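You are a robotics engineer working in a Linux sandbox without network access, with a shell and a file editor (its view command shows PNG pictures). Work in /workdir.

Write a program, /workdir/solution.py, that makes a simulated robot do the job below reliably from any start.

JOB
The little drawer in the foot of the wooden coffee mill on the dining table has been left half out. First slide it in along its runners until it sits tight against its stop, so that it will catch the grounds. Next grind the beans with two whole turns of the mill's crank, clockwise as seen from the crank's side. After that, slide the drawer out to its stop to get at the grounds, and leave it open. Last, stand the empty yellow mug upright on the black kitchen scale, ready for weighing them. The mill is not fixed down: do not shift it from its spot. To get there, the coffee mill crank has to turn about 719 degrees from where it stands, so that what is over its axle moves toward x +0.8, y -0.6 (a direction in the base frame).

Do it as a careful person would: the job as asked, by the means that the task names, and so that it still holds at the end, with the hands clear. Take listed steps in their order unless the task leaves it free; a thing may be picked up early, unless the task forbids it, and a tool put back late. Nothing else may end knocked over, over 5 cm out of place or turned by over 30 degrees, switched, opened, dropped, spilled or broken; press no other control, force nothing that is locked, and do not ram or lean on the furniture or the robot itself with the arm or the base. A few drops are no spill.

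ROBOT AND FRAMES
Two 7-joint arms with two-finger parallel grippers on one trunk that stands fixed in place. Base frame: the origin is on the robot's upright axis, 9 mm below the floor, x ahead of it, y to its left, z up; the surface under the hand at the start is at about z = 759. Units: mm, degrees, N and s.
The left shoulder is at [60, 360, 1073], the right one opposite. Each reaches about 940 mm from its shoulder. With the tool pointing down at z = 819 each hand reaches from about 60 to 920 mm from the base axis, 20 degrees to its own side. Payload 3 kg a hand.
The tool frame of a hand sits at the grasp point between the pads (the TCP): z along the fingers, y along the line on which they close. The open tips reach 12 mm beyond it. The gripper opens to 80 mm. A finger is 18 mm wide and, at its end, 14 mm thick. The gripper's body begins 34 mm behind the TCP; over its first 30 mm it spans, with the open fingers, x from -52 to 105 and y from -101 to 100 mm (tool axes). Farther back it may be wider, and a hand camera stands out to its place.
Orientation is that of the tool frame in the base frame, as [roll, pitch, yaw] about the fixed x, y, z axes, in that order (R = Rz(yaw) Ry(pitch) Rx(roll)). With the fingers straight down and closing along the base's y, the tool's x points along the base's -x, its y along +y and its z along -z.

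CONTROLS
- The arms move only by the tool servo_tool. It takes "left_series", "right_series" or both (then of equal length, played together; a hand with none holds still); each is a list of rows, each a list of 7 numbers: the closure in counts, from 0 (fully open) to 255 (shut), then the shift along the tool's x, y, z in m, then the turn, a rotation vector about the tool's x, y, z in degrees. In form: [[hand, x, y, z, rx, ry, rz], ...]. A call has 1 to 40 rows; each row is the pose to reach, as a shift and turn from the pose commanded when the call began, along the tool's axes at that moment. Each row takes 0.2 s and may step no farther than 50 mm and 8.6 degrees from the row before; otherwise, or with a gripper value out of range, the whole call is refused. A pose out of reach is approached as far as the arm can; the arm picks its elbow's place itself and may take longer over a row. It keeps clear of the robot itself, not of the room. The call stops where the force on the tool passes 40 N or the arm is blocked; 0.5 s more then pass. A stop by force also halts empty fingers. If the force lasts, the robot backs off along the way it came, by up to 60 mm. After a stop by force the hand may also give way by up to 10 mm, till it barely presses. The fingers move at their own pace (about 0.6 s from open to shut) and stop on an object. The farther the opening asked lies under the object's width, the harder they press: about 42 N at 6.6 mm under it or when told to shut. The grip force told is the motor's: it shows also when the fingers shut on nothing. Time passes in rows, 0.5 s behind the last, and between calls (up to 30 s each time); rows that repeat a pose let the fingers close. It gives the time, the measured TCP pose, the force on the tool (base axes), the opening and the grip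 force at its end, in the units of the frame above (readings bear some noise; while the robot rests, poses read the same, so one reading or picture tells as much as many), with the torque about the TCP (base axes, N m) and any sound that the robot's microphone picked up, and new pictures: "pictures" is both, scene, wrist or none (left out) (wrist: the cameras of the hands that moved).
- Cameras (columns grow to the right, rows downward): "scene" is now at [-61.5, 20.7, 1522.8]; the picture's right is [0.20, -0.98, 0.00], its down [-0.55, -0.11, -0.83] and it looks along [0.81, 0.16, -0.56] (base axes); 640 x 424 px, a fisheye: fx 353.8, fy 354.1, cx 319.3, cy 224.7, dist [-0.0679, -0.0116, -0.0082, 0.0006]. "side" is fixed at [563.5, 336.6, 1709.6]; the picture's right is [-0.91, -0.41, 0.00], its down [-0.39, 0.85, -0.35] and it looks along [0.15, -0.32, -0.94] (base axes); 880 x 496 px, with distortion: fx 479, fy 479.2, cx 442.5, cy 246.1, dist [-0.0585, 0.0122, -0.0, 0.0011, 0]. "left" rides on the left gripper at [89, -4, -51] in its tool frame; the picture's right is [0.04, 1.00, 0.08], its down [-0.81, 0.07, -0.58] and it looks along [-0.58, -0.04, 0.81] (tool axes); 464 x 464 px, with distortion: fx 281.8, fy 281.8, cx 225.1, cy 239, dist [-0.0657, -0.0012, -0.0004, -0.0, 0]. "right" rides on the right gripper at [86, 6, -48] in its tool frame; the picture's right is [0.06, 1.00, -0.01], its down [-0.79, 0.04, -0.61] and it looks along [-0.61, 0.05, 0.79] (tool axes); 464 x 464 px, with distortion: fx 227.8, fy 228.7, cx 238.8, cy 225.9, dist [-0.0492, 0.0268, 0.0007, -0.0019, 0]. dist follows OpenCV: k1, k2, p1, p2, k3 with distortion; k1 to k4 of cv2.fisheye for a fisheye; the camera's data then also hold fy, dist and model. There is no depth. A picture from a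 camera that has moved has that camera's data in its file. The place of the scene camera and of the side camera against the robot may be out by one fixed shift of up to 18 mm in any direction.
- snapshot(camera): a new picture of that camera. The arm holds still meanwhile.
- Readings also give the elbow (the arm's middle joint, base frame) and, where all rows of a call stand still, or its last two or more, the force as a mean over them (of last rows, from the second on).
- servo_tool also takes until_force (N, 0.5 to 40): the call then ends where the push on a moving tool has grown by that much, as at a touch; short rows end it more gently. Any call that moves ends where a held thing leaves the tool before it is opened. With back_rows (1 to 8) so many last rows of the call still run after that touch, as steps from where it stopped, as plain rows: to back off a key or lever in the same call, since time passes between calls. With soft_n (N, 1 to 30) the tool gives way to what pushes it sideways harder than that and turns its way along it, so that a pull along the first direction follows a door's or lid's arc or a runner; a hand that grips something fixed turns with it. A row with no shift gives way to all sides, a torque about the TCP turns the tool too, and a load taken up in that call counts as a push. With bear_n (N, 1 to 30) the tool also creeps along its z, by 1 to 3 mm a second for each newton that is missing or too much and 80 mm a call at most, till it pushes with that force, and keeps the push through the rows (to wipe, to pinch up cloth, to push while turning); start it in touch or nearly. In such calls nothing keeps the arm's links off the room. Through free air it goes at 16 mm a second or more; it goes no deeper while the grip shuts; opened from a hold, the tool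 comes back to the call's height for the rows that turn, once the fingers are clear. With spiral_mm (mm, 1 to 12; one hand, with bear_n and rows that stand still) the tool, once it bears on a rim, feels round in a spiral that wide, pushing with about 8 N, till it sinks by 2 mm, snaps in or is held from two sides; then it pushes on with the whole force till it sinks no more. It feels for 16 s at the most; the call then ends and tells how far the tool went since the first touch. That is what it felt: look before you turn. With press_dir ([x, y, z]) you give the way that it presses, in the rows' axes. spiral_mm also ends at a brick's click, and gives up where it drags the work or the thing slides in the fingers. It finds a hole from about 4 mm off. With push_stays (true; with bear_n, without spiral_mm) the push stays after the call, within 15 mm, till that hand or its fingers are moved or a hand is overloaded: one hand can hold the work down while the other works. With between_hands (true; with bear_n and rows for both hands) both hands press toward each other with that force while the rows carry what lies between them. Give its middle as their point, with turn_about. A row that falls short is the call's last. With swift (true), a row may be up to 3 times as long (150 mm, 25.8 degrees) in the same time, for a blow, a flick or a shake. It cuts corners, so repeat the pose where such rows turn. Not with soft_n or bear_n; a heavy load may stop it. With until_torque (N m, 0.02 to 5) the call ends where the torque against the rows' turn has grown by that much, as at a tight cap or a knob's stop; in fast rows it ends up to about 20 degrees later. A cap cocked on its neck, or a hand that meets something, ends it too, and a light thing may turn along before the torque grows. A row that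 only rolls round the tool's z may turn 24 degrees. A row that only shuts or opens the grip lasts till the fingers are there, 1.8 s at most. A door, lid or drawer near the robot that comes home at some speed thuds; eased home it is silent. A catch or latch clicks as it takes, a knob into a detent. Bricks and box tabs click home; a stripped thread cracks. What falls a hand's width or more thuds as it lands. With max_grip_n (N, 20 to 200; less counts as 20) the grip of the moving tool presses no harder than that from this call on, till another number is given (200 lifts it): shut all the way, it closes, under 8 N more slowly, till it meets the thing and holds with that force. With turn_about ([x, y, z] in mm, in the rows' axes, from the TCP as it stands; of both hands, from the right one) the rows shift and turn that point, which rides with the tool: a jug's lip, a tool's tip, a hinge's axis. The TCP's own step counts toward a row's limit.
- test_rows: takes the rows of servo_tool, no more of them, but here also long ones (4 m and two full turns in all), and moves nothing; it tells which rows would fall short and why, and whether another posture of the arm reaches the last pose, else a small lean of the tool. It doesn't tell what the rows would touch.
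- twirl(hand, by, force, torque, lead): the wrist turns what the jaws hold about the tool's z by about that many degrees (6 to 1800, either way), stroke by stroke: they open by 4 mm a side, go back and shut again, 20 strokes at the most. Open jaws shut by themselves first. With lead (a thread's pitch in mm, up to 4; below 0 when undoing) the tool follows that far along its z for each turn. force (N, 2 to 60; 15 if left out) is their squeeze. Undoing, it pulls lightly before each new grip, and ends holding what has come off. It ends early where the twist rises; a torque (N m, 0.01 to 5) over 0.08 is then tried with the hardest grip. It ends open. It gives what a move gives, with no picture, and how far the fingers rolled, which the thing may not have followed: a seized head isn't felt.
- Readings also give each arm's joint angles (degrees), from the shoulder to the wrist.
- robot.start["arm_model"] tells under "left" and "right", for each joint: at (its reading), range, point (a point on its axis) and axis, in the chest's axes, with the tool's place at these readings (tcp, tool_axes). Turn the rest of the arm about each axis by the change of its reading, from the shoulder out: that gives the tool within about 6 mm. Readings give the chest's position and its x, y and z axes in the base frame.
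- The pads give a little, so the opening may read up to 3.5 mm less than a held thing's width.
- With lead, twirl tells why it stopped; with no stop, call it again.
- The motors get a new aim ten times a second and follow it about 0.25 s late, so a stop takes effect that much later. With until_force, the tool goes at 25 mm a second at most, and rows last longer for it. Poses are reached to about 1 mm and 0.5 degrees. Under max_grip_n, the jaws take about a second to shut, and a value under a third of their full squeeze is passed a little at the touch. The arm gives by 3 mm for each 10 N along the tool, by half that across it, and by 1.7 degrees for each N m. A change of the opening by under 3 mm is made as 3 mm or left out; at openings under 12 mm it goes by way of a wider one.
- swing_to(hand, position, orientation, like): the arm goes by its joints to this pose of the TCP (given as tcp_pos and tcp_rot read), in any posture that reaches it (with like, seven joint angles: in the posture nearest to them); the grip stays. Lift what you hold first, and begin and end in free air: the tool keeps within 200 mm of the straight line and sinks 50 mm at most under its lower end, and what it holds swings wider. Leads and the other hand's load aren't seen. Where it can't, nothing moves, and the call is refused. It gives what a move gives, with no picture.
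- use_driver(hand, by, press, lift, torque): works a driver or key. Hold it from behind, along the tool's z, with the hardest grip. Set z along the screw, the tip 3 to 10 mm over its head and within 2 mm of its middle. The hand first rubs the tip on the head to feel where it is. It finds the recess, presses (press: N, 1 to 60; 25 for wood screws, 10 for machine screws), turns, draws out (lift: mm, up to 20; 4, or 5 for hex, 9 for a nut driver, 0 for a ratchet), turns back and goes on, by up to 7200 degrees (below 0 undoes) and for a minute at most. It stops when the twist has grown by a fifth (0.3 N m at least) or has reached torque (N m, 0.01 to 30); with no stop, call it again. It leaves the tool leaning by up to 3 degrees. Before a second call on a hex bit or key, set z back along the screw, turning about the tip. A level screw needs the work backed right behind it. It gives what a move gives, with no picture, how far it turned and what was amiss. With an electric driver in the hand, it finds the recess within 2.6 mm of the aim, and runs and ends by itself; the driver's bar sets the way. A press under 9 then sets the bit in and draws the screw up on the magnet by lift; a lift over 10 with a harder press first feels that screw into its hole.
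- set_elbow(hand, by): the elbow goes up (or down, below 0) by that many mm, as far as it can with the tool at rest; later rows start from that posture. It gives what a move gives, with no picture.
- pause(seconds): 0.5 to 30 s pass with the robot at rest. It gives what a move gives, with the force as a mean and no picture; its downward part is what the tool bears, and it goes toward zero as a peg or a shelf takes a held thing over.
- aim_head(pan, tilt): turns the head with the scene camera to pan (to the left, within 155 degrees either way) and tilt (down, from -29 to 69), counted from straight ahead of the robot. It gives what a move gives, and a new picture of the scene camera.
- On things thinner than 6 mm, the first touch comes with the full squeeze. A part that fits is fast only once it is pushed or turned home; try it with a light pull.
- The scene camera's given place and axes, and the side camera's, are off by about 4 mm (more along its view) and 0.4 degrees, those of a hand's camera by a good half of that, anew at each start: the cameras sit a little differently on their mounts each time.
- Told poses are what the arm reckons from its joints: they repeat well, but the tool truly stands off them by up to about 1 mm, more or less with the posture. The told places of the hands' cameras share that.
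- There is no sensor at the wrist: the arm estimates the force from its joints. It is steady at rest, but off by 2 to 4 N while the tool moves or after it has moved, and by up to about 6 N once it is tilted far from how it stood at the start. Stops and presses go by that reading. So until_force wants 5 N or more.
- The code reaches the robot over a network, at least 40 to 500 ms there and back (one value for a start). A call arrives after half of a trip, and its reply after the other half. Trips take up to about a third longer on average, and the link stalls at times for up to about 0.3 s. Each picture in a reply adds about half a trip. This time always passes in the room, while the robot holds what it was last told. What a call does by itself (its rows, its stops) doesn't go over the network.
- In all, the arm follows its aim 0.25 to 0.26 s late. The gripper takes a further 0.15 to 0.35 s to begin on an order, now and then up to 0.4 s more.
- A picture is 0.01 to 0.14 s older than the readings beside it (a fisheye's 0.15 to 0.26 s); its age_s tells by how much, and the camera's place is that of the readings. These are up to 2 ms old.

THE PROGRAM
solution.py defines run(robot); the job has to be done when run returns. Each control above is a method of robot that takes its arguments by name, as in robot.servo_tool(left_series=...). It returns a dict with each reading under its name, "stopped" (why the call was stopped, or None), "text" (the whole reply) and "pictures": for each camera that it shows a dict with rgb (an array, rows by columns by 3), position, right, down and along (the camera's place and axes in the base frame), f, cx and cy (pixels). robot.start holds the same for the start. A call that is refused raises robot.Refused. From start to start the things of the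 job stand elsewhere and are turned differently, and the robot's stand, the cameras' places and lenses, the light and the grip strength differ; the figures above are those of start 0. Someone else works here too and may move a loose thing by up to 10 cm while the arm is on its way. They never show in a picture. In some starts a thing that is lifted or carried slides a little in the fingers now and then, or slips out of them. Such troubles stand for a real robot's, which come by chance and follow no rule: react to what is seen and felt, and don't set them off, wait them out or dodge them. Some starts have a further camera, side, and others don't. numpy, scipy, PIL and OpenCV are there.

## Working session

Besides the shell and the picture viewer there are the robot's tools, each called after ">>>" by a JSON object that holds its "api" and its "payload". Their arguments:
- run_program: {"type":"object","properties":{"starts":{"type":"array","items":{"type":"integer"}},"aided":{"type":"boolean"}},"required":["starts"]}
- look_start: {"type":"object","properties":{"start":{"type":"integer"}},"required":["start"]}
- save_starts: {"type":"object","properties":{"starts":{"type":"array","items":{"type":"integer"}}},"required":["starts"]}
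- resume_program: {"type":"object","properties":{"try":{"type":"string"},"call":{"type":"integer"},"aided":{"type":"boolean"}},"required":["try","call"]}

Start 0 reads:
time: 0.0
left_tcp_pos: [540.3, 305.5, 1038.3]
left_tcp_rot: [-180.0, -0.1, -180.0]
left_ft_force: [0.0, 0.0, 0.0]
left_moment: [0.0, 0.0, 0.0]
left_width: 80.1
left_gripper_force: 0.1
left_joint angles: [2.5, -8.7, 3.9, 133.7, 0.8, 55.1, 5.9]
left_elbow: [93.1, 353.1, 1398.0]
right_tcp_pos: [633.8, -278.8, 1037.3]
right_tcp_rot: [180.0, 0.0, -180.0]
right_ft_force: [0.0, 0.0, 0.0]
right_moment: [0.0, 0.0, 0.0]
right_width: 80.1
right_gripper_force: 0.0
right_joint angles: [5.5, 7.2, 2.6, 114.6, -0.4, 58.2, 8.3]
right_elbow: [180.1, -345.0, 1376.1]
chest position: [0.0, 0.2, 1072.9]
chest axes: [[1.0, 0.0002, 0.0], [-0.0002, 1.0, 0.0], [0.0, 0.0, 1.0]]
head pan, tilt: [11.4, 33.9]
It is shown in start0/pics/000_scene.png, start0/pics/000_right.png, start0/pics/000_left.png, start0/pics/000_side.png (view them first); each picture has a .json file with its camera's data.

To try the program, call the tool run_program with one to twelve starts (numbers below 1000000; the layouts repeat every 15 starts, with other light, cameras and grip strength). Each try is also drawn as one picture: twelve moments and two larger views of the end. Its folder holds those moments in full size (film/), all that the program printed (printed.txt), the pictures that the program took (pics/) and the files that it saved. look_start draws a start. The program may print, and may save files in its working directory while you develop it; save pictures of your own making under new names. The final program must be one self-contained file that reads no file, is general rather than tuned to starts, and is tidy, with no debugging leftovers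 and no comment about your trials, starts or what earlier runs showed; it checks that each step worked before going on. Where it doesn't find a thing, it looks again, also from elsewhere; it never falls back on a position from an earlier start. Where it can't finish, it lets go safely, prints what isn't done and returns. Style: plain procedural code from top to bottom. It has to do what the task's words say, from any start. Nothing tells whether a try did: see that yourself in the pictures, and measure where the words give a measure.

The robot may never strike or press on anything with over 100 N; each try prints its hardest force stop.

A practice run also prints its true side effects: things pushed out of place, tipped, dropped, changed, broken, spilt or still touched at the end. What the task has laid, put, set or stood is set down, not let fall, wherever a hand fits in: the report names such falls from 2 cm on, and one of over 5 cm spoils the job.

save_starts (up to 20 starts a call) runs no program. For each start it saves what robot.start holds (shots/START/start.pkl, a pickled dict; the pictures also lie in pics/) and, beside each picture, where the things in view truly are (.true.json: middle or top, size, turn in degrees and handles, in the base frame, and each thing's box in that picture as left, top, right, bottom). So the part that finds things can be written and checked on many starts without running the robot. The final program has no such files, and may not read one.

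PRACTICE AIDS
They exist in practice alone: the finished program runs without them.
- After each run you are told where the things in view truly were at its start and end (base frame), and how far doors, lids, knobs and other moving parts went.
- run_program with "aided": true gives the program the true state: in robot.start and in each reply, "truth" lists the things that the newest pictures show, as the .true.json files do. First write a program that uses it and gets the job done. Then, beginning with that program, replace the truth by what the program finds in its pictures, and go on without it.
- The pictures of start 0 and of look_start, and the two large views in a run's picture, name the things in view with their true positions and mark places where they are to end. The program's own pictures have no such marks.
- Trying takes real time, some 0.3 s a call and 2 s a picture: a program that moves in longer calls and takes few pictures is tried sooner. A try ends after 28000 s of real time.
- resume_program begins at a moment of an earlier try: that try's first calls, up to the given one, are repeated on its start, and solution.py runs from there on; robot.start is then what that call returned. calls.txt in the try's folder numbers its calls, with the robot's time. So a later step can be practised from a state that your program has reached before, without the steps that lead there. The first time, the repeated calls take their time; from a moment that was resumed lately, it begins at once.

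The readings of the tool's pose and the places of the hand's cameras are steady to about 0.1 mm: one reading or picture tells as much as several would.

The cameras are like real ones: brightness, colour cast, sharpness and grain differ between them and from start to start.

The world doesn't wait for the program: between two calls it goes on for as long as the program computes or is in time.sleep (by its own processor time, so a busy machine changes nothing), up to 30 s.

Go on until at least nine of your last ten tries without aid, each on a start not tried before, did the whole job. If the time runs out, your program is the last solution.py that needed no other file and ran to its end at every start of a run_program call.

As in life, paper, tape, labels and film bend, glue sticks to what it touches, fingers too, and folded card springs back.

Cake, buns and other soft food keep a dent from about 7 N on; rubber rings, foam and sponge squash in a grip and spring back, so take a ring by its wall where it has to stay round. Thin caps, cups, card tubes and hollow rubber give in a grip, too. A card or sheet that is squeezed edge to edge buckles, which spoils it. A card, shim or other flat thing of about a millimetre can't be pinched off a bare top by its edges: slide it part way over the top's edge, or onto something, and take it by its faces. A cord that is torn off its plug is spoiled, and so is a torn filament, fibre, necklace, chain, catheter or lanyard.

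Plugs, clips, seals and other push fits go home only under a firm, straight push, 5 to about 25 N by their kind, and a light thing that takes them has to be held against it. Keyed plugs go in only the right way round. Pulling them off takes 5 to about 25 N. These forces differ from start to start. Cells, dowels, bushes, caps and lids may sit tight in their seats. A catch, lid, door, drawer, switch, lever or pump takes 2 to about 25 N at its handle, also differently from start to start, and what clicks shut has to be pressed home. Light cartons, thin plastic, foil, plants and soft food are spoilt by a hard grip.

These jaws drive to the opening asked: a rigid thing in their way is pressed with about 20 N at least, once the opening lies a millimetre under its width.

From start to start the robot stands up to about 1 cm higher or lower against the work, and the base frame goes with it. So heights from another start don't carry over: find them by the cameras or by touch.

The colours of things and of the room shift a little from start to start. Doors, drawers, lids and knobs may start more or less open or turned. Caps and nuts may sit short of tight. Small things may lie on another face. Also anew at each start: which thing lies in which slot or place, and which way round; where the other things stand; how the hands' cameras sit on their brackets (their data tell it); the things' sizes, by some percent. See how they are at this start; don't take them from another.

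```bash
cd /workdir; ls -laR . | head -50; cat start0/pics/*.json; nproc; free -g; python3 -c "import cv2, scipy, numpy; print(cv2.__version__, scipy.__version__, numpy.__version__)"
```

```text
.:
total 16
drwxr-xr-x  4 agent agent 4096 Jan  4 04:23 .
drwxr-xr-x 22 root  root  4096 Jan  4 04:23 ..
drwxr-xr-x  2 agent agent 4096 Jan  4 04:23 pics
drwxr-xr-x  3 agent agent 4096 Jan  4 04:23 start0

./pics:
total 8
drwxr-xr-x 2 agent agent 4096 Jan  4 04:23 .
drwxr-xr-x 4 agent agent 4096 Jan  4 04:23 ..

./start0:
total 12
drwxr-xr-x 3 agent agent 4096 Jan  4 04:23 .
drwxr-xr-x 4 agent agent 4096 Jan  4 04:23 ..
drwxr-xr-x 2 agent agent 4096 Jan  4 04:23 pics

./start0/pics:
total 1560
drwxr-xr-x 2 agent agent   4096 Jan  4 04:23 .
drwxr-xr-x 3 agent agent   4096 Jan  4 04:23 ..
-rw-r--r-- 1 agent agent    274 Jan  1  1970 000_left.json
-rw-r--r-- 1 agent agent 272243 Jan  1  1970 000_left.png
-rw-r--r-- 1 agent agent    273 Jan  1  1970 000_right.json
-rw-r--r-- 1 agent agent 331954 Jan  1  1970 000_right.png
-rw-r--r-- 1 agent agent    273 Jan  1  1970 000_scene.json
-rw-r--r-- 1 agent agent 400641 Jan  1  1970 000_scene.png
-rw-r--r-- 1 agent agent    273 Jan  1  1970 000_side.json
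-rw-r--r-- 1 agent agent 560011 Jan  1  1970 000_side.png
{"position": [452.9, 301.4, 1090.6], "right": [-0.0348, 0.9963, -0.079], "down": [0.8147, 0.074, 0.5751], "along": [0.5789, -0.0444, -0.8142], "f": 281.8, "cx": 225.1, "cy": 239.0, "fy": 281.8, "dist": [-0.0657, -0.0012, -0.0004, -0.0, 0], "model": "radial", "age_s": 0.034}{"position": [548.2, -272.7, 1085.2], "right": [-0.0607, 0.9981, 0.0111], "down": [0.788, 0.0412, 0.6143], "along": [0.6127, 0.046, -0.789], "f": 227.8, "cx": 238.8, "cy": 225.9, "fy": 228.7, "dist": [-0.0492, 0.0268, 0.0007, -0.0019, 0], "model": "radial", "age_s": 0.051}{"position": [-61.5, 20.7, 1522.8], "right": [0.1979, -0.9802, 0.0], "down": [-0.5465, -0.1104, -0.8302], "along": [0.8137, 0.1643, -0.5575], "f": 353.8, "cx": 319.3, "cy": 224.7, "fy": 354.1, "dist": [-0.0679, -0.0116, -0.0082, 0.0006], "model": "fisheye", "age_s": 0.247}{"position": [563.5, 336.6, 1709.6], "right": [-0.9113, -0.4118, 0.0], "down": [-0.3854, 0.8528, -0.3525], "along": [0.1452, -0.3212, -0.9358], "f": 479.0, "cx": 442.5, "cy": 246.1, "fy": 479.2, "dist": [-0.0585, 0.0122, -0.0, 0.0011, 0], "model": "radial", "age_s": 0.023}2
               total        used        free      shared  buff/cache   available
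Mem:               3           0           3           0           0           3
Swap:              0           0           0
4.12.0 1.16.1 2.3.5
```

View /workdir/start0/pics/000_scene.png

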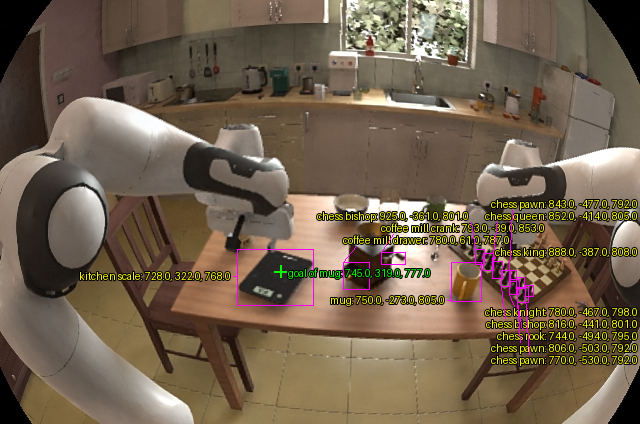

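View /workdir/start0/pics/000_side.png

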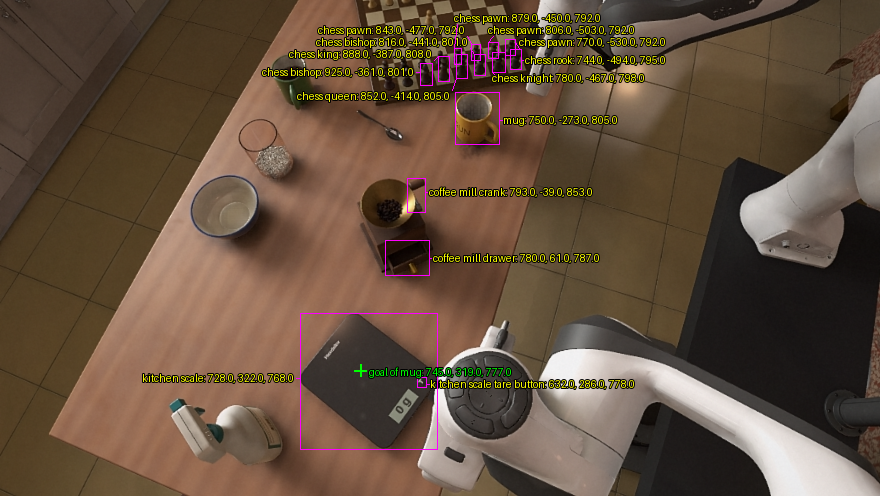

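View /workdir/start0/pics/000_left.png

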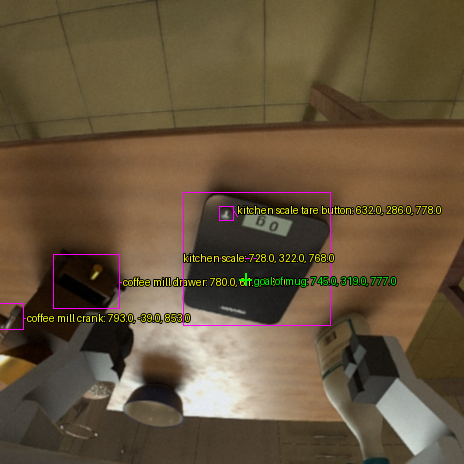

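View /workdir/start0/pics/000_right.png

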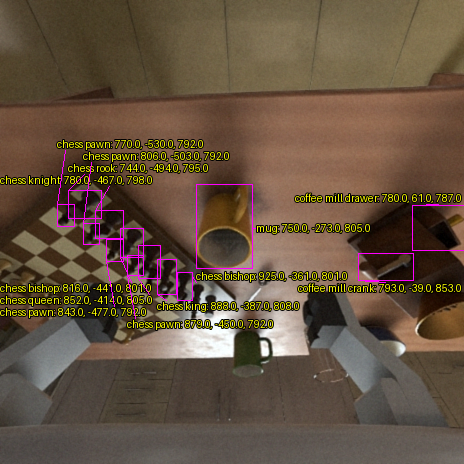

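>>> {"api": "save_starts", "payload": {"starts": [0,1,2,3,4,5,6,7,8,9,10,11,12,13,14,15,16,17,18,19]}}

```text
shots/0: start.pkl, pics/000_scene.true.json, pics/000_right.true.json, pics/000_left.true.json, pics/000_side.true.json
shots/1: start.pkl, pics/000_scene.true.json, pics/000_right.true.json, pics/000_left.true.json, pics/000_side.true.json
shots/2: start.pkl, pics/000_scene.true.json, pics/000_right.true.json, pics/000_left.true.json, pics/000_side.true.json
shots/3: start.pkl, pics/000_scene.true.json, pics/000_right.true.json, pics/000_left.true.json, pics/000_side.true.json
shots/4: start.pkl, pics/000_scene.true.json, pics/000_right.true.json, pics/000_left.true.json, pics/000_side.true.json
shots/5: start.pkl, pics/000_scene.true.json, pics/000_right.true.json, pics/000_left.true.json, pics/000_side.true.json
shots/6: start.pkl, pics/000_scene.true.json, pics/000_right.true.json, pics/000_left.true.json, pics/000_side.true.json
shots/7: start.pkl, pics/000_scene.true.json, pics/000_right.true.json, pics/000_left.true.json, pics/000_side.true.json
shots/8: start.pkl, pics/000_scene.true.json, pics/000_right.true.json, pics/000_left.true.json, pics/000_side.true.json
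shots/9: start.pkl, pics/000_scene.true.json, pics/000_right.true.json, pics/000_left.true.json, pics/000_side.true.json
shots/10: start.pkl, pics/000_scene.true.json, pics/000_right.true.json, pics/000_left.true.json, pics/000_side.true.json
shots/11: start.pkl, pics/000_scene.true.json, pics/000_right.true.json, pics/000_left.true.json, pics/000_side.true.json
shots/12: start.pkl, pics/000_scene.true.json, pics/000_right.true.json, pics/000_left.true.json, pics/000_side.true.json
shots/13: start.pkl, pics/000_scene.true.json, pics/000_right.true.json, pics/000_left.true.json, pics/000_side.true.json
shots/14: start.pkl, pics/000_scene.true.json, pics/000_right.true.json, pics/000_left.true.json, pics/000_side.true.json
shots/15: start.pkl, pics/000_scene.true.json, pics/000_right.true.json, pics/000_left.true.json, pics/000_side.true.json
shots/16: start.pkl, pics/000_scene.true.json, pics/000_right.true.json, pics/000_left.true.json, pics/000_side.true.json
shots/17: start.pkl, pics/000_scene.true.json, pics/000_right.true.json, pics/000_left.true.json, pics/000_side.true.json
shots/18: start.pkl, pics/000_scene.true.json, pics/000_right.true.json, pics/000_left.true.json, pics/000_side.true.json
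shots/19: start.pkl, pics/000_scene.true.json, pics/000_right.true.json, pics/000_left.true.json, pics/000_side.true.json
```

```bash
cd /workdir; ls shots/0 shots/0/pics; cat shots/0/pics/000_side.true.json; echo; python3 -c "
import pickle
s=pickle.load(open('shots/0/start.pkl','rb'))
for k,v in s.items():
    if k=='pictures':
        for n,p in v.items(): print(n,{a:(b.shape if hasattr(b,'shape') and a=='rgb' else b) for a,b in p.items()})
    else: print(k,':',v)
"; pip list 2>/dev/null
```

```text
shots/0:
pics
start.pkl

shots/0/pics:
000_left.json
000_left.png
000_left.true.json
000_right.json
000_right.png
000_right.true.json
000_scene.json
000_scene.png
000_scene.true.json
000_side.json
000_side.png
000_side.true.json
{"time_s": 0.0, "things": [{"name": "coffee mill drawer", "centre": [780.0, 61.0, 787.0], "handles": [[736.0, 96.0, 793.0]], "moves": "slides", "axis": [-0.77, 0.63, 0.0], "now": 30.0, "shut_open": [0.0, 65.0], "box": [385, 240, 429, 275]}, {"name": "coffee mill crank", "centre": [793.0, -39.0, 853.0], "handles": [[799.0, -56.0, 853.0]], "moves": "turns", "axis": [0.63, 0.77, 0.0], "pivot": [778.0, -3.0, 854.0], "now": 1.4, "shut_open": [0.0, 360.0], "box": [407, 178, 425, 212]}, {"name": "mug", "centre": [750.0, -273.0, 805.0], "size": [117.0, 78.0, 92.0], "yaw": 160.0, "tilt": 0, "foot_top_z": [759.0, 851.0], "handles": [[702.0, -255.0, 811.0]], "box": [455, 92, 499, 144]}, {"name": "kitchen scale pan", "top": [745.0, 319.0, 777.0], "size": [146.0, 140.0], "yaw": -102.0}, {"name": "kitchen scale tare button", "centre": [632.0, 286.0, 778.0], "handles": [[632.0, 286.0, 780.0]], "moves": "slides", "axis": [0.0, 0.0, -1.0], "now": -0.0, "shut_open": [0.0, 2.0], "box": [417, 377, 426, 387]}, {"name": "kitchen scale", "centre": [728.0, 322.0, 768.0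], "size": [170.0, 220.0, 18.0], "yaw": -102.0, "tilt": 0, "foot_top_z": [759.0, 777.0], "box": [300, 313, 437, 449]}, {"name": "chess knight", "centre": [780.0, -467.0, 798.0], "size": [27.0, 26.0, 50.0], "yaw": -144.0, "tilt": 0, "foot_top_z": [773.0, 823.0], "box": [492, 52, 505, 72]}, {"name": "chess bishop", "centre": [816.0, -441.0, 801.0], "size": [27.0, 26.0, 56.0], "yaw": -144.0, "tilt": 0, "foot_top_z": [773.0, 829.0], "box": [474, 54, 485, 75]}, {"name": "chess rook", "centre": [744.0, -494.0, 795.0], "size": [27.0, 26.0, 44.0], "yaw": -144.0, "tilt": 0, "foot_top_z": [773.0, 817.0], "box": [510, 49, 521, 69]}, {"name": "chess queen", "centre": [852.0, -414.0, 805.0], "size": [27.0, 26.0, 64.0], "yaw": -144.0, "tilt": 0, "foot_top_z": [773.0, 837.0], "box": [456, 54, 467, 78]}, {"name": "chess king", "centre": [888.0, -387.0, 808.0], "size": [27.0, 26.0, 70.0], "yaw": -144.0, "tilt": 0, "foot_top_z": [773.0, 843.0], "box": [438, 56, 449, 81]}, {"name": "chess pawn", "centre": [806.0, -503.0, 792.0], "size": [23.0, 22.0, 38.0], "yaw": 126.0, "tilt": 0, "foot_top_z": [773.0, 811.0], "box": [488, 42, 498, 58]}, {"name": "chess pawn", "centre": [770.0, -530.0, 792.0], "size": [23.0, 22.0, 38.0], "yaw": 126.0, "tilt": 0, "foot_top_z": [773.0, 811.0], "box": [505, 39, 515, 55]}, {"name": "chess pawn", "centre": [843.0, -477.0, 792.0], "size": [23.0, 22.0, 38.0], "yaw": 126.0, "tilt": 0, "foot_top_z": [773.0, 811.0], "box": [471, 44, 480, 60]}, {"name": "chess bishop", "centre": [925.0, -361.0, 801.0], "size": [27.0, 26.0, 56.0], "yaw": -144.0, "tilt": 0, "foot_top_z": [773.0, 829.0], "box": [420, 63, 432, 85]}, {"name": "chess pawn", "centre": [879.0, -450.0, 792.0], "size": [23.0, 22.0, 38.0], "yaw": 126.0, "tilt": 0, "foot_top_z": [773.0, 811.0], "box": [454, 48,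 461, 64]}]}
stopped : None
text : time: 0.0
left_tcp_pos: [540.3, 305.5, 1038.3]
left_tcp_rot: [-180.0, -0.1, -180.0]
left_ft_force: [0.0, 0.0, 0.0]
left_moment: [0.0, 0.0, 0.0]
left_width: 80.1
left_gripper_force: 0.1
left_joint angles: [2.5, -8.7, 3.9, 133.7, 0.8, 55.1, 5.9]
left_elbow: [93.1, 353.1, 1398.0]
right_tcp_pos: [633.8, -278.8, 1037.3]
right_tcp_rot: [180.0, 0.0, -180.0]
right_ft_force: [0.0, 0.0, 0.0]
right_moment: [0.0, 0.0, 0.0]
right_width: 80.1
right_gripper_force: 0.0
right_joint angles: [5.5, 7.2, 2.6, 114.6, -0.4, 58.2, 8.3]
right_elbow: [180.1, -345.0, 1376.1]
chest position: [0.0, 0.2, 1072.9]
chest axes: [[1.0, 0.0002, 0.0], [-0.0002, 1.0, 0.0], [0.0, 0.0, 1.0]]
head pan, tilt: [11.4, 33.9]
time : 0.0
left_tcp_pos : [540.3, 305.5, 1038.3]
left_tcp_rot : [-180.0, -0.1, -180.0]
left_ft_force : [0.0, 0.0, 0.0]
left_moment : [0.0, 0.0, 0.0]
left_width : 80.1
left_gripper_force : 0.1
left_joint angles : [2.5, -8.7, 3.9, 133.7, 0.8, 55.1, 5.9]
left_elbow : [93.1, 353.1, 1398.0]
right_tcp_pos : [633.8, -278.8, 1037.3]
right_tcp_rot : [180.0, 0.0, -180.0]
right_ft_force : [0.0, 0.0, 0.0]
right_moment : [0.0, 0.0, 0.0]
right_width : 80.1
right_gripper_force : 0.0
right_joint angles : [5.5, 7.2, 2.6, 114.6, -0.4, 58.2, 8.3]
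right_elbow : [180.1, -345.0, 1376.1]
chest position : [0.0, 0.2, 1072.9]
chest axes : [[1.0, 0.0002, 0.0], [-0.0002, 1.0, 0.0], [0.0, 0.0, 1.0]]
head pan, tilt : [11.4, 33.9]
scene {'position': array([ -61.5,   20.7, 1522.8]), 'right': array([ 0.1979, -0.9802,  0.    ]), 'down': array([-0.5465, -0.1104, -0.8302]), 'along': array([ 0.8137,  0.1643, -0.5575]), 'f': 353.8, 'cx': 319.3, 'cy': 224.7, 'fy': 354.1, 'dist': array([-0.0679, -0.0116, -0.0082,  0.0006]), 'model': 'fisheye', 'age_s': 0.247, 'rgb': (424, 640, 3)}
right {'position': array([ 548.2, -272.7, 1085.2]), 'right': array([-0.0607,  0.9981,  0.0111]), 'down': array([0.788 , 0.0412, 0.6143]), 'along': array([ 0.6127,  0.046 , -0.789 ]), 'f': 227.8, 'cx': 238.8, 'cy': 225.9, 'fy': 228.7, 'dist': array([-0.0492,  0.0268,  0.0007, -0.0019,  0.    ]), 'model': 'radial', 'age_s': 0.051, 'rgb': (464, 464, 3)}
left {'position': array([ 452.9,  301.4, 1090.6]), 'right': array([-0.0348,  0.9963, -0.079 ]), 'down': array([0.8147, 0.074 , 0.5751]), 'along': array([ 0.5789, -0.0444, -0.8142]), 'f': 281.8, 'cx': 225.1, 'cy': 239.0, 'fy': 281.8, 'dist': array([-0.0657, -0.0012, -0.0004, -0.    ,  0.    ]), 'model': 'radial', 'age_s': 0.034, 'rgb': (464, 464, 3)}
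side {'position': array([ 563.5,  336.6, 1709.6]), 'right': array([-0.9113, -0.4118,  0.    ]), 'down': array([-0.3854,  0.8528, -0.3525]), 'along': array([ 0.1452, -0.3212, -0.9358]), 'f': 479.0, 'cx': 442.5, 'cy': 246.1, 'fy': 479.2, 'dist': array([-0.0585,  0.0122, -0.    ,  0.0011,  0.    ]), 'model': 'radial', 'age_s': 0.023, 'rgb': (496, 880, 3)}
arm_model : {'left': {'at': [2.5, -8.73, 3.88, 133.67, 0.76, 55.1, 5.9], 'range': [[-164.0, 164.0], [-99.0, 99.0], [-164.0, 164.0], [6.0, 174.0], [-164.0, 164.0], [-33.0, 179.0], [-209.0, 119.0]], 'point': [[60.0, 360.0, 0.0], [60.0, 360.0, 0.0], [12.1, 362.1, 312.3], [93.1, 353.0, 324.8], [453.1, 314.6, 172.4], [453.1, 314.6, 172.4], [540.5, 305.5, 65.3]], 'axis': [[0.0, 0.0, -1.0], [0.0437, 0.999, 0.0], [0.1516, -0.0066, -0.9884], [0.1104, 0.9938, 0.0103], [-0.8152, 0.0846, 0.573], [0.1028, 0.9947, -0.0006], [0.0012, 0.0005, 1.0]], 'slides': [False, False, False, False, False, False, False], 'tcp': [540.3, 305.4, -34.7], 'tool_axes': [[-1.0, -0.0001, 0.0012], [-0.0001, 1.0, -0.0005], [-0.0012, -0.0005, -1.0]]}, 'right': {'at': [5.5, 7.19, 2.63, 114.57, -0.4, 58.2, 8.33], 'range': [[-164.0, 164.0], [-99.0, 99.0], [-164.0, 164.0], [6.0, 174.0], [-164.0, 164.0], [-33.0, 179.0], [-209.0, 119.0]], 'point': [[60.0, -360.0, 0.0], [60.0, -360.0, 0.0], [99.4, -356.2, 313.5], [180.4, -344.6, 303.2], [546.5, -291.7, 171.3], [546.5, -291.7, 171.3], [633.7, -279.0, 64.3]], 'axis': [[0.0, 0.0, 1.0], [-0.0958, 0.9954, 0.0], [0.1246, 0.012, 0.9921], [-0.141, 0.99, 0.0058], [0.8414, 0.1229, -0.5263], [-0.1447, 0.9895, -0.0002], [0.0009, -0.0001, -1.0]], 'slides': [False, False, False, False, False, False, False], 'tcp': [633.8, -279.0, -35.7], 'tool_axes': [[-1.0, 0.0002, -0.0009], [0.0002, 1.0, -0.0001], [0.0009, -0.0001, -1.0]]}}
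```

```bash
cd /workdir; mkdir -p dev; cat > dev/summ.py <<'E'
import pickle, json, glob, sys, numpy as np
for i in map(int, sys.argv[1:]):
    s=pickle.load(open(f'shots/{i}/start.pkl','rb'))
    th={}
    for f in glob.glob(f'shots/{i}/pics/*.true.json'):
        for t in json.load(open(f))['things']:
            th.setdefault(t['name'],t)
    print('==',i,list(s['pictures']), 'L',s['left_tcp_pos'],'R',s['right_tcp_pos'],s['head pan, tilt'], s['chest position'])
    for n in ['coffee mill drawer','coffee mill crank','mug','kitchen scale','kitchen scale pan']:
        t=th.get(n)
        if t: print('   ',{k:v for k,v in t.items() if k not in('box','moves','tilt')})
    print('    others',[ (n) for n in th if not n.startswith(('coffee','kitchen sc','mug'))])
E
python3 dev/summ.py $(seq 0 19)
```

```text
== 0 ['scene', 'right', 'left', 'side'] L [540.3, 305.5, 1038.3] R [633.8, -278.8, 1037.3] [11.4, 33.9] [0.0, 0.2, 1072.9]
    {'name': 'coffee mill drawer', 'centre': [780.0, 61.0, 787.0], 'handles': [[736.0, 96.0, 793.0]], 'axis': [-0.77, 0.63, 0.0], 'now': 30.0, 'shut_open': [0.0, 65.0]}
    {'name': 'coffee mill crank', 'centre': [793.0, -39.0, 853.0], 'handles': [[799.0, -56.0, 853.0]], 'axis': [0.63, 0.77, 0.0], 'pivot': [778.0, -3.0, 854.0], 'now': 1.4, 'shut_open': [0.0, 360.0]}
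    {'name': 'mug', 'centre': [750.0, -273.0, 805.0], 'size': [117.0, 78.0, 92.0], 'yaw': 160.0, 'foot_top_z': [759.0, 851.0], 'handles': [[702.0, -255.0, 811.0]]}
    {'name': 'kitchen scale', 'centre': [728.0, 322.0, 768.0], 'size': [170.0, 220.0, 18.0], 'yaw': -102.0, 'foot_top_z': [759.0, 777.0]}
    {'name': 'kitchen scale pan', 'top': [745.0, 319.0, 777.0], 'size': [146.0, 140.0], 'yaw': -102.0}
    others ['chess knight', 'chess bishop', 'chess rook', 'chess queen', 'chess king', 'chess pawn']
== 1 ['scene', 'right', 'left', 'side'] L [560.6, 316.4, 1019.5] R [573.8, -242.9, 982.0] [28.4, 45.5] [0.1, -0.1, 1073.1]
    {'name': 'coffee mill drawer', 'centre': [805.0, 79.0, 768.0], 'handles': [[762.0, 115.0, 775.0]], 'axis': [-0.76, 0.65, 0.0], 'now': 30.0, 'shut_open': [0.0, 65.0]}
    {'name': 'coffee mill crank', 'centre': [815.0, -22.0, 835.0], 'handles': [[820.0, -39.0, 834.0]], 'axis': [0.65, 0.76, 0.0], 'pivot': [801.0, 15.0, 836.0], 'now': 1.4, 'shut_open': [0.0, 360.0]}
    {'name': 'mug', 'centre': [647.0, -15.0, 787.0], 'size': [117.0, 78.0, 92.0], 'yaw': -23.0, 'foot_top_z': [741.0, 833.0], 'handles': [[694.0, -35.0, 793.0]]}
    {'name': 'kitchen scale', 'centre': [755.0, 359.0, 750.0], 'size': [170.0, 220.0, 18.0], 'yaw': -67.0, 'foot_top_z': [741.0, 759.0]}
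    {'name': 'kitchen scale pan', 'top': [772.0, 366.0, 759.0], 'size': [146.0, 140.0], 'yaw': -67.0}
    others ['chess knight', 'chess rook', 'chess bishop', 'chess queen', 'chess king', 'spray bottle trigger', 'chess pawn']
== 2 ['scene', 'right', 'left', 'side'] L [656.7, 158.6, 1041.5] R [564.1, -324.4, 1080.0] [-17.3, 16.7] [0.1, -0.3, 1072.9]
    {'name': 'coffee mill drawer', 'centre': [738.0, -89.0, 776.0], 'handles': [[703.0, -46.0, 782.0]], 'axis': [-0.63, 0.78, 0.0], 'now': 28.2, 'shut_open': [0.0, 65.0]}
    {'name': 'coffee mill crank', 'centre': [730.0, -189.0, 843.0], 'handles': [[732.0, -207.0, 842.0]], 'axis': [0.78, 0.63, 0.0], 'pivot': [722.0, -150.0, 843.0], 'now': 1.4, 'shut_open': [0.0, 360.0]}
    {'name': 'mug', 'centre': [688.0, -366.0, 794.0], 'size': [117.0, 78.0, 92.0], 'yaw': -123.0, 'foot_top_z': [748.0, 840.0], 'handles': [[660.0, -409.0, 801.0]]}
    {'name': 'kitchen scale', 'centre': [747.0, 175.0, 757.0], 'size': [170.0, 220.0, 18.0], 'yaw': -95.0, 'foot_top_z': [748.0, 766.0]}
    {'name': 'kitchen scale pan', 'top': [765.0, 174.0, 766.0], 'size': [146.0, 140.0], 'yaw': -95.0}
    others ['spray bottle', 'chess rook', 'chess knight', 'chess bishop']
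== 3 ['scene', 'right', 'left', 'side'] L [611.4, 193.0, 1028.7] R [514.6, -182.7, 1026.0] [-2.8, 25.4] [-0.2, 0.0, 1073.0]
    {'name': 'coffee mill drawer', 'centre': [774.0, 34.0, 774.0], 'handles': [[734.0, 74.0, 780.0]], 'axis': [-0.71, 0.7, 0.0], 'now': 34.2, 'shut_open': [0.0, 65.0]}
    {'name': 'coffee mill crank', 'centre': [781.0, -69.0, 840.0], 'handles': [[785.0, -87.0, 840.0]], 'axis': [0.7, 0.71, 0.0], 'pivot': [769.0, -32.0, 841.0], 'now': 1.4, 'shut_open': [0.0, 360.0]}
    {'name': 'mug', 'centre': [698.0, -197.0, 792.0], 'size': [117.0, 78.0, 92.0], 'yaw': 112.0, 'foot_top_z': [746.0, 838.0], 'handles': [[679.0, -149.0, 798.0]]}
    {'name': 'kitchen scale', 'centre': [753.0, 295.0, 755.0], 'size': [170.0, 220.0, 18.0], 'yaw': -84.0, 'foot_top_z': [746.0, 764.0]}
    {'name': 'kitchen scale pan', 'top': [771.0, 297.0, 764.0], 'size': [146.0, 140.0], 'yaw': -84.0}
    others []
== 4 ['scene', 'right', 'left', 'side'] L [535.3, 258.4, 1031.9] R [535.9, -192.7, 998.1] [13.5, 44.8] [-0.1, -0.1, 1072.9]
    {'name': 'coffee mill drawer', 'centre': [731.0, 19.0, 784.0], 'handles': [[693.0, 60.0, 790.0]], 'axis': [-0.68, 0.74, 0.0], 'now': 30.0, 'shut_open': [0.0, 65.0]}
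    {'name': 'coffee mill crank', 'centre': [729.0, -82.0, 850.0], 'handles': [[732.0, -100.0, 850.0]], 'axis': [0.74, 0.68, 0.0], 'pivot': [719.0, -44.0, 851.0], 'now': 1.4, 'shut_open': [0.0, 360.0]}
    {'name': 'mug', 'centre': [809.0, -279.0, 802.0], 'size': [117.0, 78.0, 92.0], 'yaw': -152.0, 'foot_top_z': [756.0, 848.0], 'handles': [[763.0, -303.0, 809.0]]}
    {'name': 'kitchen scale', 'centre': [729.0, 290.0, 765.0], 'size': [170.0, 220.0, 18.0], 'yaw': -81.0, 'foot_top_z': [756.0, 774.0]}
    {'name': 'kitchen scale pan', 'top': [746.0, 293.0, 774.0], 'size': [146.0, 140.0], 'yaw': -81.0}
    others ['chess rook', 'chess knight', 'spray bottle trigger', 'chess bishop', 'spray bottle', 'chess pawn', 'chess queen']
== 5 ['scene', 'right', 'left', 'side'] L [598.1, 270.9, 1043.7] R [575.7, -274.3, 1084.9] [-9.5, 41.6] [0.0, -0.0, 1072.9]
    {'name': 'coffee mill drawer', 'centre': [802.0, 78.0, 781.0], 'handles': [[761.0, 117.0, 787.0]], 'axis': [-0.73, 0.69, 0.0], 'now': 34.1, 'shut_open': [0.0, 65.0]}
    {'name': 'coffee mill crank', 'centre': [811.0, -25.0, 847.0], 'handles': [[815.0, -43.0, 847.0]], 'axis': [0.69, 0.73, 0.0], 'pivot': [798.0, 12.0, 848.0], 'now': 1.4, 'shut_open': [0.0, 360.0]}
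    {'name': 'mug', 'centre': [701.0, -263.0, 799.0], 'size': [117.0, 78.0, 92.0], 'yaw': 105.0, 'foot_top_z': [753.0, 845.0], 'handles': [[688.0, -214.0, 805.0]]}
    {'name': 'kitchen scale', 'centre': [768.0, 347.0, 762.0], 'size': [170.0, 220.0, 18.0], 'yaw': -97.0, 'foot_top_z': [753.0, 771.0]}
    {'name': 'kitchen scale pan', 'top': [785.0, 345.0, 771.0], 'size': [146.0, 140.0], 'yaw': -97.0}
    others ['chess king', 'chess queen', 'chess bishop', 'chess knight']
== 6 ['scene', 'right', 'left', 'side'] L [568.2, 257.7, 1030.4] R [464.7, -283.9, 1070.0] [17.2, 28.9] [0.0, 0.0, 1073.1]
    {'name': 'coffee mill drawer', 'centre': [804.0, -18.0, 771.0], 'handles': [[766.0, 25.0, 777.0]], 'axis': [-0.66, 0.75, 0.0], 'now': 30.0, 'shut_open': [0.0, 65.0]}
    {'name': 'coffee mill crank', 'centre': [800.0, -118.0, 837.0], 'handles': [[802.0, -136.0, 837.0]], 'axis': [0.75, 0.66, 0.0], 'pivot': [791.0, -80.0, 838.0], 'now': 1.4, 'shut_open': [0.0, 360.0]}
    {'name': 'mug', 'centre': [634.0, -196.0, 789.0], 'size': [117.0, 78.0, 92.0], 'yaw': 110.0, 'foot_top_z': [743.0, 835.0], 'handles': [[616.0, -148.0, 795.0]]}
    {'name': 'kitchen scale', 'centre': [790.0, 256.0, 752.0], 'size': [170.0, 220.0, 18.0], 'yaw': -110.0, 'foot_top_z': [743.0, 761.0]}
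    {'name': 'kitchen scale pan', 'top': [807.0, 249.0, 761.0], 'size': [146.0, 140.0], 'yaw': -110.0}
    others ['spray bottle trigger', 'spray bottle']
== 7 ['scene', 'right', 'left', 'side'] L [555.2, 281.0, 1011.8] R [524.5, -153.4, 998.9] [-7.7, 30.2] [0.0, -0.1, 1073.0]
    {'name': 'coffee mill drawer', 'centre': [775.0, 52.0, 782.0], 'handles': [[731.0, 89.0, 788.0]], 'axis': [-0.76, 0.65, 0.0], 'now': 30.0, 'shut_open': [0.0, 65.0]}
    {'name': 'coffee mill crank', 'centre': [785.0, -48.0, 848.0], 'handles': [[791.0, -66.0, 848.0]], 'axis': [0.65, 0.76, 0.0], 'pivot': [771.0, -12.0, 849.0], 'now': 1.4, 'shut_open': [0.0, 360.0]}
    {'name': 'mug', 'centre': [812.0, -119.0, 800.0], 'size': [117.0, 78.0, 92.0], 'yaw': 179.0, 'foot_top_z': [754.0, 846.0], 'handles': [[760.0, -118.0, 806.0]]}
    {'name': 'kitchen scale', 'centre': [734.0, 336.0, 763.0], 'size': [170.0, 220.0, 18.0], 'yaw': -101.0, 'foot_top_z': [754.0, 772.0]}
    {'name': 'kitchen scale pan', 'top': [752.0, 332.0, 772.0], 'size': [146.0, 140.0], 'yaw': -101.0}
    others ['spray bottle trigger', 'spray bottle']
== 8 ['scene', 'right', 'left', 'side'] L [466.6, 278.1, 1003.1] R [617.5, -180.0, 1019.8] [8.7, 51.8] [-0.0, -0.1, 1073.1]
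    {'name': 'coffee mill drawer', 'centre': [739.0, 66.0, 771.0], 'handles': [[699.0, 106.0, 777.0]], 'axis': [-0.72, 0.7, 0.0], 'now': 25.8, 'shut_open': [0.0, 65.0]}
    {'name': 'coffee mill crank', 'centre': [740.0, -32.0, 838.0], 'handles': [[744.0, -49.0, 837.0]], 'axis': [0.7, 0.72, 0.0], 'pivot': [728.0, 6.0, 838.0], 'now': 1.4, 'shut_open': [0.0, 360.0]}
    {'name': 'mug', 'centre': [825.0, -145.0, 789.0], 'size': [117.0, 78.0, 92.0], 'yaw': 42.0, 'foot_top_z': [743.0, 835.0], 'handles': [[863.0, -110.0, 796.0]]}
    {'name': 'kitchen scale', 'centre': [710.0, 355.0, 752.0], 'size': [170.0, 220.0, 18.0], 'yaw': -105.0, 'foot_top_z': [743.0, 761.0]}
    {'name': 'kitchen scale pan', 'top': [727.0, 350.0, 761.0], 'size': [146.0, 140.0], 'yaw': -105.0}
    others ['chess king', 'chess bishop', 'chess queen', 'chess knight', 'chess rook', 'chess pawn']
== 9 ['scene', 'right', 'left', 'side'] L [677.5, 141.0, 1067.4] R [623.2, -310.2, 978.8] [11.3, 49.2] [-0.0, 0.1, 1073.0]
    {'name': 'coffee mill drawer', 'centre': [807.0, -63.0, 768.0], 'handles': [[772.0, -19.0, 774.0]], 'axis': [-0.62, 0.79, 0.0], 'now': 27.1, 'shut_open': [0.0, 65.0]}
    {'name': 'coffee mill crank', 'centre': [796.0, -162.0, 834.0], 'handles': [[797.0, -180.0, 834.0]], 'axis': [0.79, 0.62, 0.0], 'pivot': [788.0, -123.0, 835.0], 'now': 1.4, 'shut_open': [0.0, 360.0]}
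    {'name': 'mug', 'centre': [719.0, -338.0, 786.0], 'size': [117.0, 78.0, 92.0], 'yaw': 66.0, 'foot_top_z': [740.0, 832.0], 'handles': [[740.0, -291.0, 793.0]]}
    {'name': 'kitchen scale', 'centre': [816.0, 206.0, 749.0], 'size': [170.0, 220.0, 18.0], 'yaw': -78.0, 'foot_top_z': [740.0, 758.0]}
    {'name': 'kitchen scale pan', 'top': [833.0, 209.0, 758.0], 'size': [146.0, 140.0], 'yaw': -78.0}
    others ['chess bishop', 'chess knight', 'chess king', 'chess rook', 'chess queen', 'spray bottle trigger', 'chess pawn']
== 10 ['scene', 'right', 'left', 'side'] L [516.5, 200.0, 1060.7] R [555.8, -246.5, 1060.8] [23.3, 68.6] [-0.0, -0.0, 1073.0]
    {'name': 'coffee mill drawer', 'centre': [787.0, 61.0, 781.0], 'handles': [[745.0, 98.0, 788.0]], 'axis': [-0.76, 0.66, 0.0], 'now': 31.9, 'shut_open': [0.0, 65.0]}
    {'name': 'coffee mill crank', 'centre': [799.0, -41.0, 848.0], 'handles': [[804.0, -58.0, 847.0]], 'axis': [0.66, 0.76, 0.0], 'pivot': [784.0, -4.0, 849.0], 'now': 1.4, 'shut_open': [0.0, 360.0]}
    {'name': 'mug', 'centre': [668.0, -234.0, 800.0], 'size': [117.0, 78.0, 92.0], 'yaw': 124.0, 'foot_top_z': [754.0, 846.0], 'handles': [[640.0, -192.0, 806.0]]}
    {'name': 'kitchen scale', 'centre': [752.0, 335.0, 763.0], 'size': [170.0, 220.0, 18.0], 'yaw': -103.0, 'foot_top_z': [754.0, 772.0]}
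    {'name': 'kitchen scale pan', 'top': [770.0, 331.0, 772.0], 'size': [146.0, 140.0], 'yaw': -103.0}
    others ['chess rook', 'chess knight', 'chess pawn']
== 11 ['scene', 'right', 'left', 'side'] L [456.7, 248.9, 980.3] R [559.2, -228.2, 989.1] [14.9, 20.0] [0.1, 0.0, 1072.9]
    {'name': 'coffee mill drawer', 'centre': [751.0, 60.0, 771.0], 'handles': [[708.0, 97.0, 778.0]], 'axis': [-0.76, 0.65, 0.0], 'now': 30.0, 'shut_open': [0.0, 65.0]}
    {'name': 'coffee mill crank', 'centre': [761.0, -40.0, 838.0], 'handles': [[766.0, -58.0, 837.0]], 'axis': [0.65, 0.76, 0.0], 'pivot': [746.0, -4.0, 839.0], 'now': 1.4, 'shut_open': [0.0, 360.0]}
    {'name': 'mug', 'centre': [842.0, -146.0, 790.0], 'size': [117.0, 78.0, 92.0], 'yaw': 72.0, 'foot_top_z': [744.0, 836.0], 'handles': [[858.0, -97.0, 796.0]]}
    {'name': 'kitchen scale', 'centre': [703.0, 333.0, 753.0], 'size': [170.0, 220.0, 18.0], 'yaw': -93.0, 'foot_top_z': [744.0, 762.0]}
    {'name': 'kitchen scale pan', 'top': [721.0, 332.0, 762.0], 'size': [146.0, 140.0], 'yaw': -93.0}
    others ['chess rook', 'chess knight', 'chess pawn', 'chess bishop', 'chess queen']
== 12 ['scene', 'right', 'left', 'side'] L [567.9, 261.7, 1041.2] R [522.8, -193.0, 1005.1] [1.3, 63.4] [-0.1, 0.0, 1072.9]
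    {'name': 'coffee mill drawer', 'centre': [805.0, 70.0, 768.0], 'handles': [[761.0, 106.0, 774.0]], 'axis': [-0.78, 0.63, 0.0], 'now': 34.0, 'shut_open': [0.0, 65.0]}
    {'name': 'coffee mill crank', 'centre': [822.0, -32.0, 835.0], 'handles': [[828.0, -49.0, 834.0]], 'axis': [0.63, 0.78, 0.0], 'pivot': [806.0, 4.0, 835.0], 'now': 1.4, 'shut_open': [0.0, 360.0]}
    {'name': 'mug', 'centre': [841.0, -281.0, 786.0], 'size': [117.0, 78.0, 92.0], 'yaw': -137.0, 'foot_top_z': [740.0, 832.0], 'handles': [[804.0, -316.0, 793.0]]}
    {'name': 'kitchen scale', 'centre': [750.0, 337.0, 749.0], 'size': [170.0, 220.0, 18.0], 'yaw': -92.0, 'foot_top_z': [740.0, 758.0]}
    {'name': 'kitchen scale pan', 'top': [768.0, 336.0, 758.0], 'size': [146.0, 140.0], 'yaw': -92.0}
    others []
== 13 ['scene', 'right', 'left', 'side'] L [513.1, 224.1, 1068.1] R [661.5, -227.6, 1056.7] [19.2, 65.3] [-0.1, -0.1, 1072.9]
    {'name': 'coffee mill drawer', 'centre': [818.0, 17.0, 786.0], 'handles': [[779.0, 58.0, 793.0]], 'axis': [-0.69, 0.72, 0.0], 'now': 30.0, 'shut_open': [0.0, 65.0]}
    {'name': 'coffee mill crank', 'centre': [819.0, -83.0, 853.0], 'handles': [[823.0, -101.0, 852.0]], 'axis': [0.72, 0.69, 0.0], 'pivot': [808.0, -46.0, 854.0], 'now': 1.4, 'shut_open': [0.0, 360.0]}
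    {'name': 'mug', 'centre': [688.0, -195.0, 805.0], 'size': [117.0, 78.0, 92.0], 'yaw': 84.0, 'foot_top_z': [759.0, 851.0], 'handles': [[694.0, -144.0, 811.0]]}
    {'name': 'kitchen scale', 'centre': [801.0, 303.0, 768.0], 'size': [170.0, 220.0, 18.0], 'yaw': -107.0, 'foot_top_z': [759.0, 777.0]}
    {'name': 'kitchen scale pan', 'top': [819.0, 298.0, 777.0], 'size': [146.0, 140.0], 'yaw': -107.0}
    others ['chess queen', 'chess king', 'chess bishop', 'chess knight', 'chess rook']
== 14 ['scene', 'right', 'left', 'side'] L [633.5, 231.5, 1074.1] R [527.5, -200.6, 978.6] [19.7, 27.4] [0.0, -0.2, 1073.1]
    {'name': 'coffee mill drawer', 'centre': [763.0, 73.0, 777.0], 'handles': [[719.0, 109.0, 783.0]], 'axis': [-0.77, 0.64, 0.0], 'now': 31.8, 'shut_open': [0.0, 65.0]}
    {'name': 'coffee mill crank', 'centre': [776.0, -28.0, 843.0], 'handles': [[782.0, -45.0, 843.0]], 'axis': [0.64, 0.77, 0.0], 'pivot': [761.0, 8.0, 844.0], 'now': 1.4, 'shut_open': [0.0, 360.0]}
    {'name': 'mug', 'centre': [867.0, -217.0, 795.0], 'size': [117.0, 78.0, 92.0], 'yaw': 110.0, 'foot_top_z': [749.0, 841.0], 'handles': [[850.0, -169.0, 802.0]]}
    {'name': 'kitchen scale', 'centre': [720.0, 348.0, 758.0], 'size': [170.0, 220.0, 18.0], 'yaw': -68.0, 'foot_top_z': [749.0, 767.0]}
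    {'name': 'kitchen scale pan', 'top': [737.0, 355.0, 767.0], 'size': [146.0, 140.0], 'yaw': -68.0}
    others ['chess rook', 'chess knight', 'spray bottle trigger', 'chess bishop', 'chess pawn', 'spray bottle']
== 15 ['scene', 'right', 'left', 'side'] L [586.7, 271.4, 1088.4] R [531.4, -195.6, 1019.5] [22.6, 40.9] [-0.0, -0.1, 1073.1]
    {'name': 'coffee mill drawer', 'centre': [780.0, 61.0, 787.0], 'handles': [[736.0, 96.0, 793.0]], 'axis': [-0.77, 0.63, 0.0], 'now': 30.0, 'shut_open': [0.0, 65.0]}
    {'name': 'coffee mill crank', 'centre': [793.0, -39.0, 853.0], 'handles': [[799.0, -56.0, 853.0]], 'axis': [0.63, 0.77, 0.0], 'pivot': [778.0, -3.0, 854.0], 'now': 1.4, 'shut_open': [0.0, 360.0]}
    {'name': 'mug', 'centre': [750.0, -273.0, 805.0], 'size': [117.0, 78.0, 92.0], 'yaw': 160.0, 'foot_top_z': [759.0, 851.0], 'handles': [[702.0, -255.0, 811.0]]}
    {'name': 'kitchen scale', 'centre': [728.0, 322.0, 768.0], 'size': [170.0, 220.0, 18.0], 'yaw': -102.0, 'foot_top_z': [759.0, 777.0]}
    {'name': 'kitchen scale pan', 'top': [745.0, 319.0, 777.0], 'size': [146.0, 140.0], 'yaw': -102.0}
    others ['spray bottle trigger', 'spray bottle', 'chess rook', 'chess knight', 'chess bishop', 'chess queen']
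== 16 ['scene', 'right', 'left', 'side'] L [538.5, 284.0, 1022.6] R [587.5, -221.8, 1016.0] [34.1, 40.5] [-0.1, -0.1, 1073.1]
    {'name': 'coffee mill drawer', 'centre': [805.0, 79.0, 768.0], 'handles': [[762.0, 115.0, 775.0]], 'axis': [-0.76, 0.65, 0.0], 'now': 30.0, 'shut_open': [0.0, 65.0]}
    {'name': 'coffee mill crank', 'centre': [815.0, -22.0, 835.0], 'handles': [[820.0, -39.0, 834.0]], 'axis': [0.65, 0.76, 0.0], 'pivot': [801.0, 15.0, 836.0], 'now': 1.4, 'shut_open': [0.0, 360.0]}
    {'name': 'mug', 'centre': [647.0, -15.0, 787.0], 'size': [117.0, 78.0, 92.0], 'yaw': -23.0, 'foot_top_z': [741.0, 833.0], 'handles': [[694.0, -35.0, 793.0]]}
    {'name': 'kitchen scale', 'centre': [755.0, 359.0, 750.0], 'size': [170.0, 220.0, 18.0], 'yaw': -67.0, 'foot_top_z': [741.0, 759.0]}
    {'name': 'kitchen scale pan', 'top': [772.0, 366.0, 759.0], 'size': [146.0, 140.0], 'yaw': -67.0}
    others ['chess knight', 'chess bishop', 'chess rook', 'chess queen', 'chess king', 'chess pawn']
== 17 ['scene', 'right', 'left', 'side'] L [541.0, 181.3, 1040.8] R [538.7, -356.4, 1040.9] [-10.4, 44.3] [-0.1, -0.0, 1073.1]
    {'name': 'coffee mill drawer', 'centre': [738.0, -89.0, 776.0], 'handles': [[703.0, -45.0, 782.0]], 'axis': [-0.63, 0.78, 0.0], 'now': 28.2, 'shut_open': [0.0, 65.0]}
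    {'name': 'coffee mill crank', 'centre': [730.0, -189.0, 843.0], 'handles': [[732.0, -206.0, 842.0]], 'axis': [0.78, 0.63, 0.0], 'pivot': [722.0, -150.0, 843.0], 'now': 1.4, 'shut_open': [0.0, 360.0]}
    {'name': 'mug', 'centre': [688.0, -366.0, 794.0], 'size': [117.0, 78.0, 92.0], 'yaw': -123.0, 'foot_top_z': [748.0, 840.0], 'handles': [[660.0, -409.0, 801.0]]}
    {'name': 'kitchen scale', 'centre': [747.0, 175.0, 757.0], 'size': [170.0, 220.0, 18.0], 'yaw': -95.0, 'foot_top_z': [748.0, 766.0]}
    {'name': 'kitchen scale pan', 'top': [765.0, 174.0, 766.0], 'size': [146.0, 140.0], 'yaw': -95.0}
    others ['chess rook', 'chess knight', 'spray bottle trigger', 'chess bishop', 'spray bottle', 'chess pawn', 'chess queen']
== 18 ['scene', 'right', 'left', 'side'] L [624.2, 313.0, 1055.6] R [604.8, -278.8, 1039.0] [-1.1, 37.2] [0.0, -0.1, 1073.1]
    {'name': 'coffee mill drawer', 'centre': [774.0, 34.0, 774.0], 'handles': [[734.0, 74.0, 780.0]], 'axis': [-0.71, 0.7, 0.0], 'now': 34.2, 'shut_open': [0.0, 65.0]}
    {'name': 'coffee mill crank', 'centre': [781.0, -69.0, 840.0], 'handles': [[785.0, -87.0, 840.0]], 'axis': [0.7, 0.71, 0.0], 'pivot': [769.0, -32.0, 841.0], 'now': 1.4, 'shut_open': [0.0, 360.0]}
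    {'name': 'mug', 'centre': [698.0, -197.0, 792.0], 'size': [117.0, 78.0, 92.0], 'yaw': 112.0, 'foot_top_z': [746.0, 838.0], 'handles': [[679.0, -149.0, 798.0]]}
    {'name': 'kitchen scale', 'centre': [753.0, 295.0, 755.0], 'size': [170.0, 220.0, 18.0], 'yaw': -84.0, 'foot_top_z': [746.0, 764.0]}
    {'name': 'kitchen scale pan', 'top': [771.0, 297.0, 764.0], 'size': [146.0, 140.0], 'yaw': -84.0}
    others ['chess rook', 'chess knight', 'chess bishop', 'chess pawn', 'spray bottle trigger', 'chess queen']
== 19 ['scene', 'right', 'left', 'side'] L [505.6, 182.8, 985.1] R [581.3, -202.3, 997.3] [-17.4, 60.1] [0.1, -0.0, 1073.0]
    {'name': 'coffee mill drawer', 'centre': [731.0, 19.0, 784.0], 'handles': [[693.0, 60.0, 790.0]], 'axis': [-0.68, 0.74, 0.0], 'now': 30.0, 'shut_open': [0.0, 65.0]}
    {'name': 'coffee mill crank', 'centre': [729.0, -82.0, 850.0], 'handles': [[732.0, -100.0, 850.0]], 'axis': [0.74, 0.68, 0.0], 'pivot': [719.0, -44.0, 851.0], 'now': 1.4, 'shut_open': [0.0, 360.0]}
    {'name': 'mug', 'centre': [809.0, -279.0, 802.0], 'size': [117.0, 78.0, 92.0], 'yaw': -152.0, 'foot_top_z': [756.0, 848.0], 'handles': [[763.0, -303.0, 809.0]]}
    {'name': 'kitchen scale', 'centre': [729.0, 290.0, 765.0], 'size': [170.0, 220.0, 18.0], 'yaw': -81.0, 'foot_top_z': [756.0, 774.0]}
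    {'name': 'kitchen scale pan', 'top': [746.0, 293.0, 774.0], 'size': [146.0, 140.0], 'yaw': -81.0}
    others ['chess rook', 'chess knight', 'chess bishop', 'chess queen', 'chess pawn', 'chess king', 'teaspoon']
```

```bash
cd /workdir; cat > dev/mont.py <<'E'
import sys, cv2, numpy as np
def mont(files, out, cols, w=None):
    ims=[]
    for f in files:
        im=cv2.imread(f) if isinstance(f,str) else f
        if w: im=cv2.resize(im,(w,int(im.shape[0]*w/im.shape[1])),interpolation=cv2.INTER_AREA if w<im.shape[1] else cv2.INTER_CUBIC)
        ims.append(im)
    H=max(i.shape[0] for i in ims); W=max(i.shape[1] for i in ims)
    rows=(len(ims)+cols-1)//cols
    M=np.zeros((rows*H,cols*W,3),np.uint8)
    for k,im in enumerate(ims):
        M[k//cols*H:k//cols*H+im.shape[0],k%cols*W:k%cols*W+im.shape[1]]=im
    cv2.imwrite(out,M)
if __name__=='__main__':
    mont(sys.argv[4:],sys.argv[1],int(sys.argv[2]),int(sys.argv[3]) or None)
E
python3 dev/mont.py dev/m1.png 3 0 shots/{0,1,2,3,4,5,6,7,8}/pics/000_scene.png; python3 dev/mont.py dev/m2.png 3 0 shots/{9,10,11,12,13,14,15,16,17}/pics/000_scene.png
```

```text
(no output)
```

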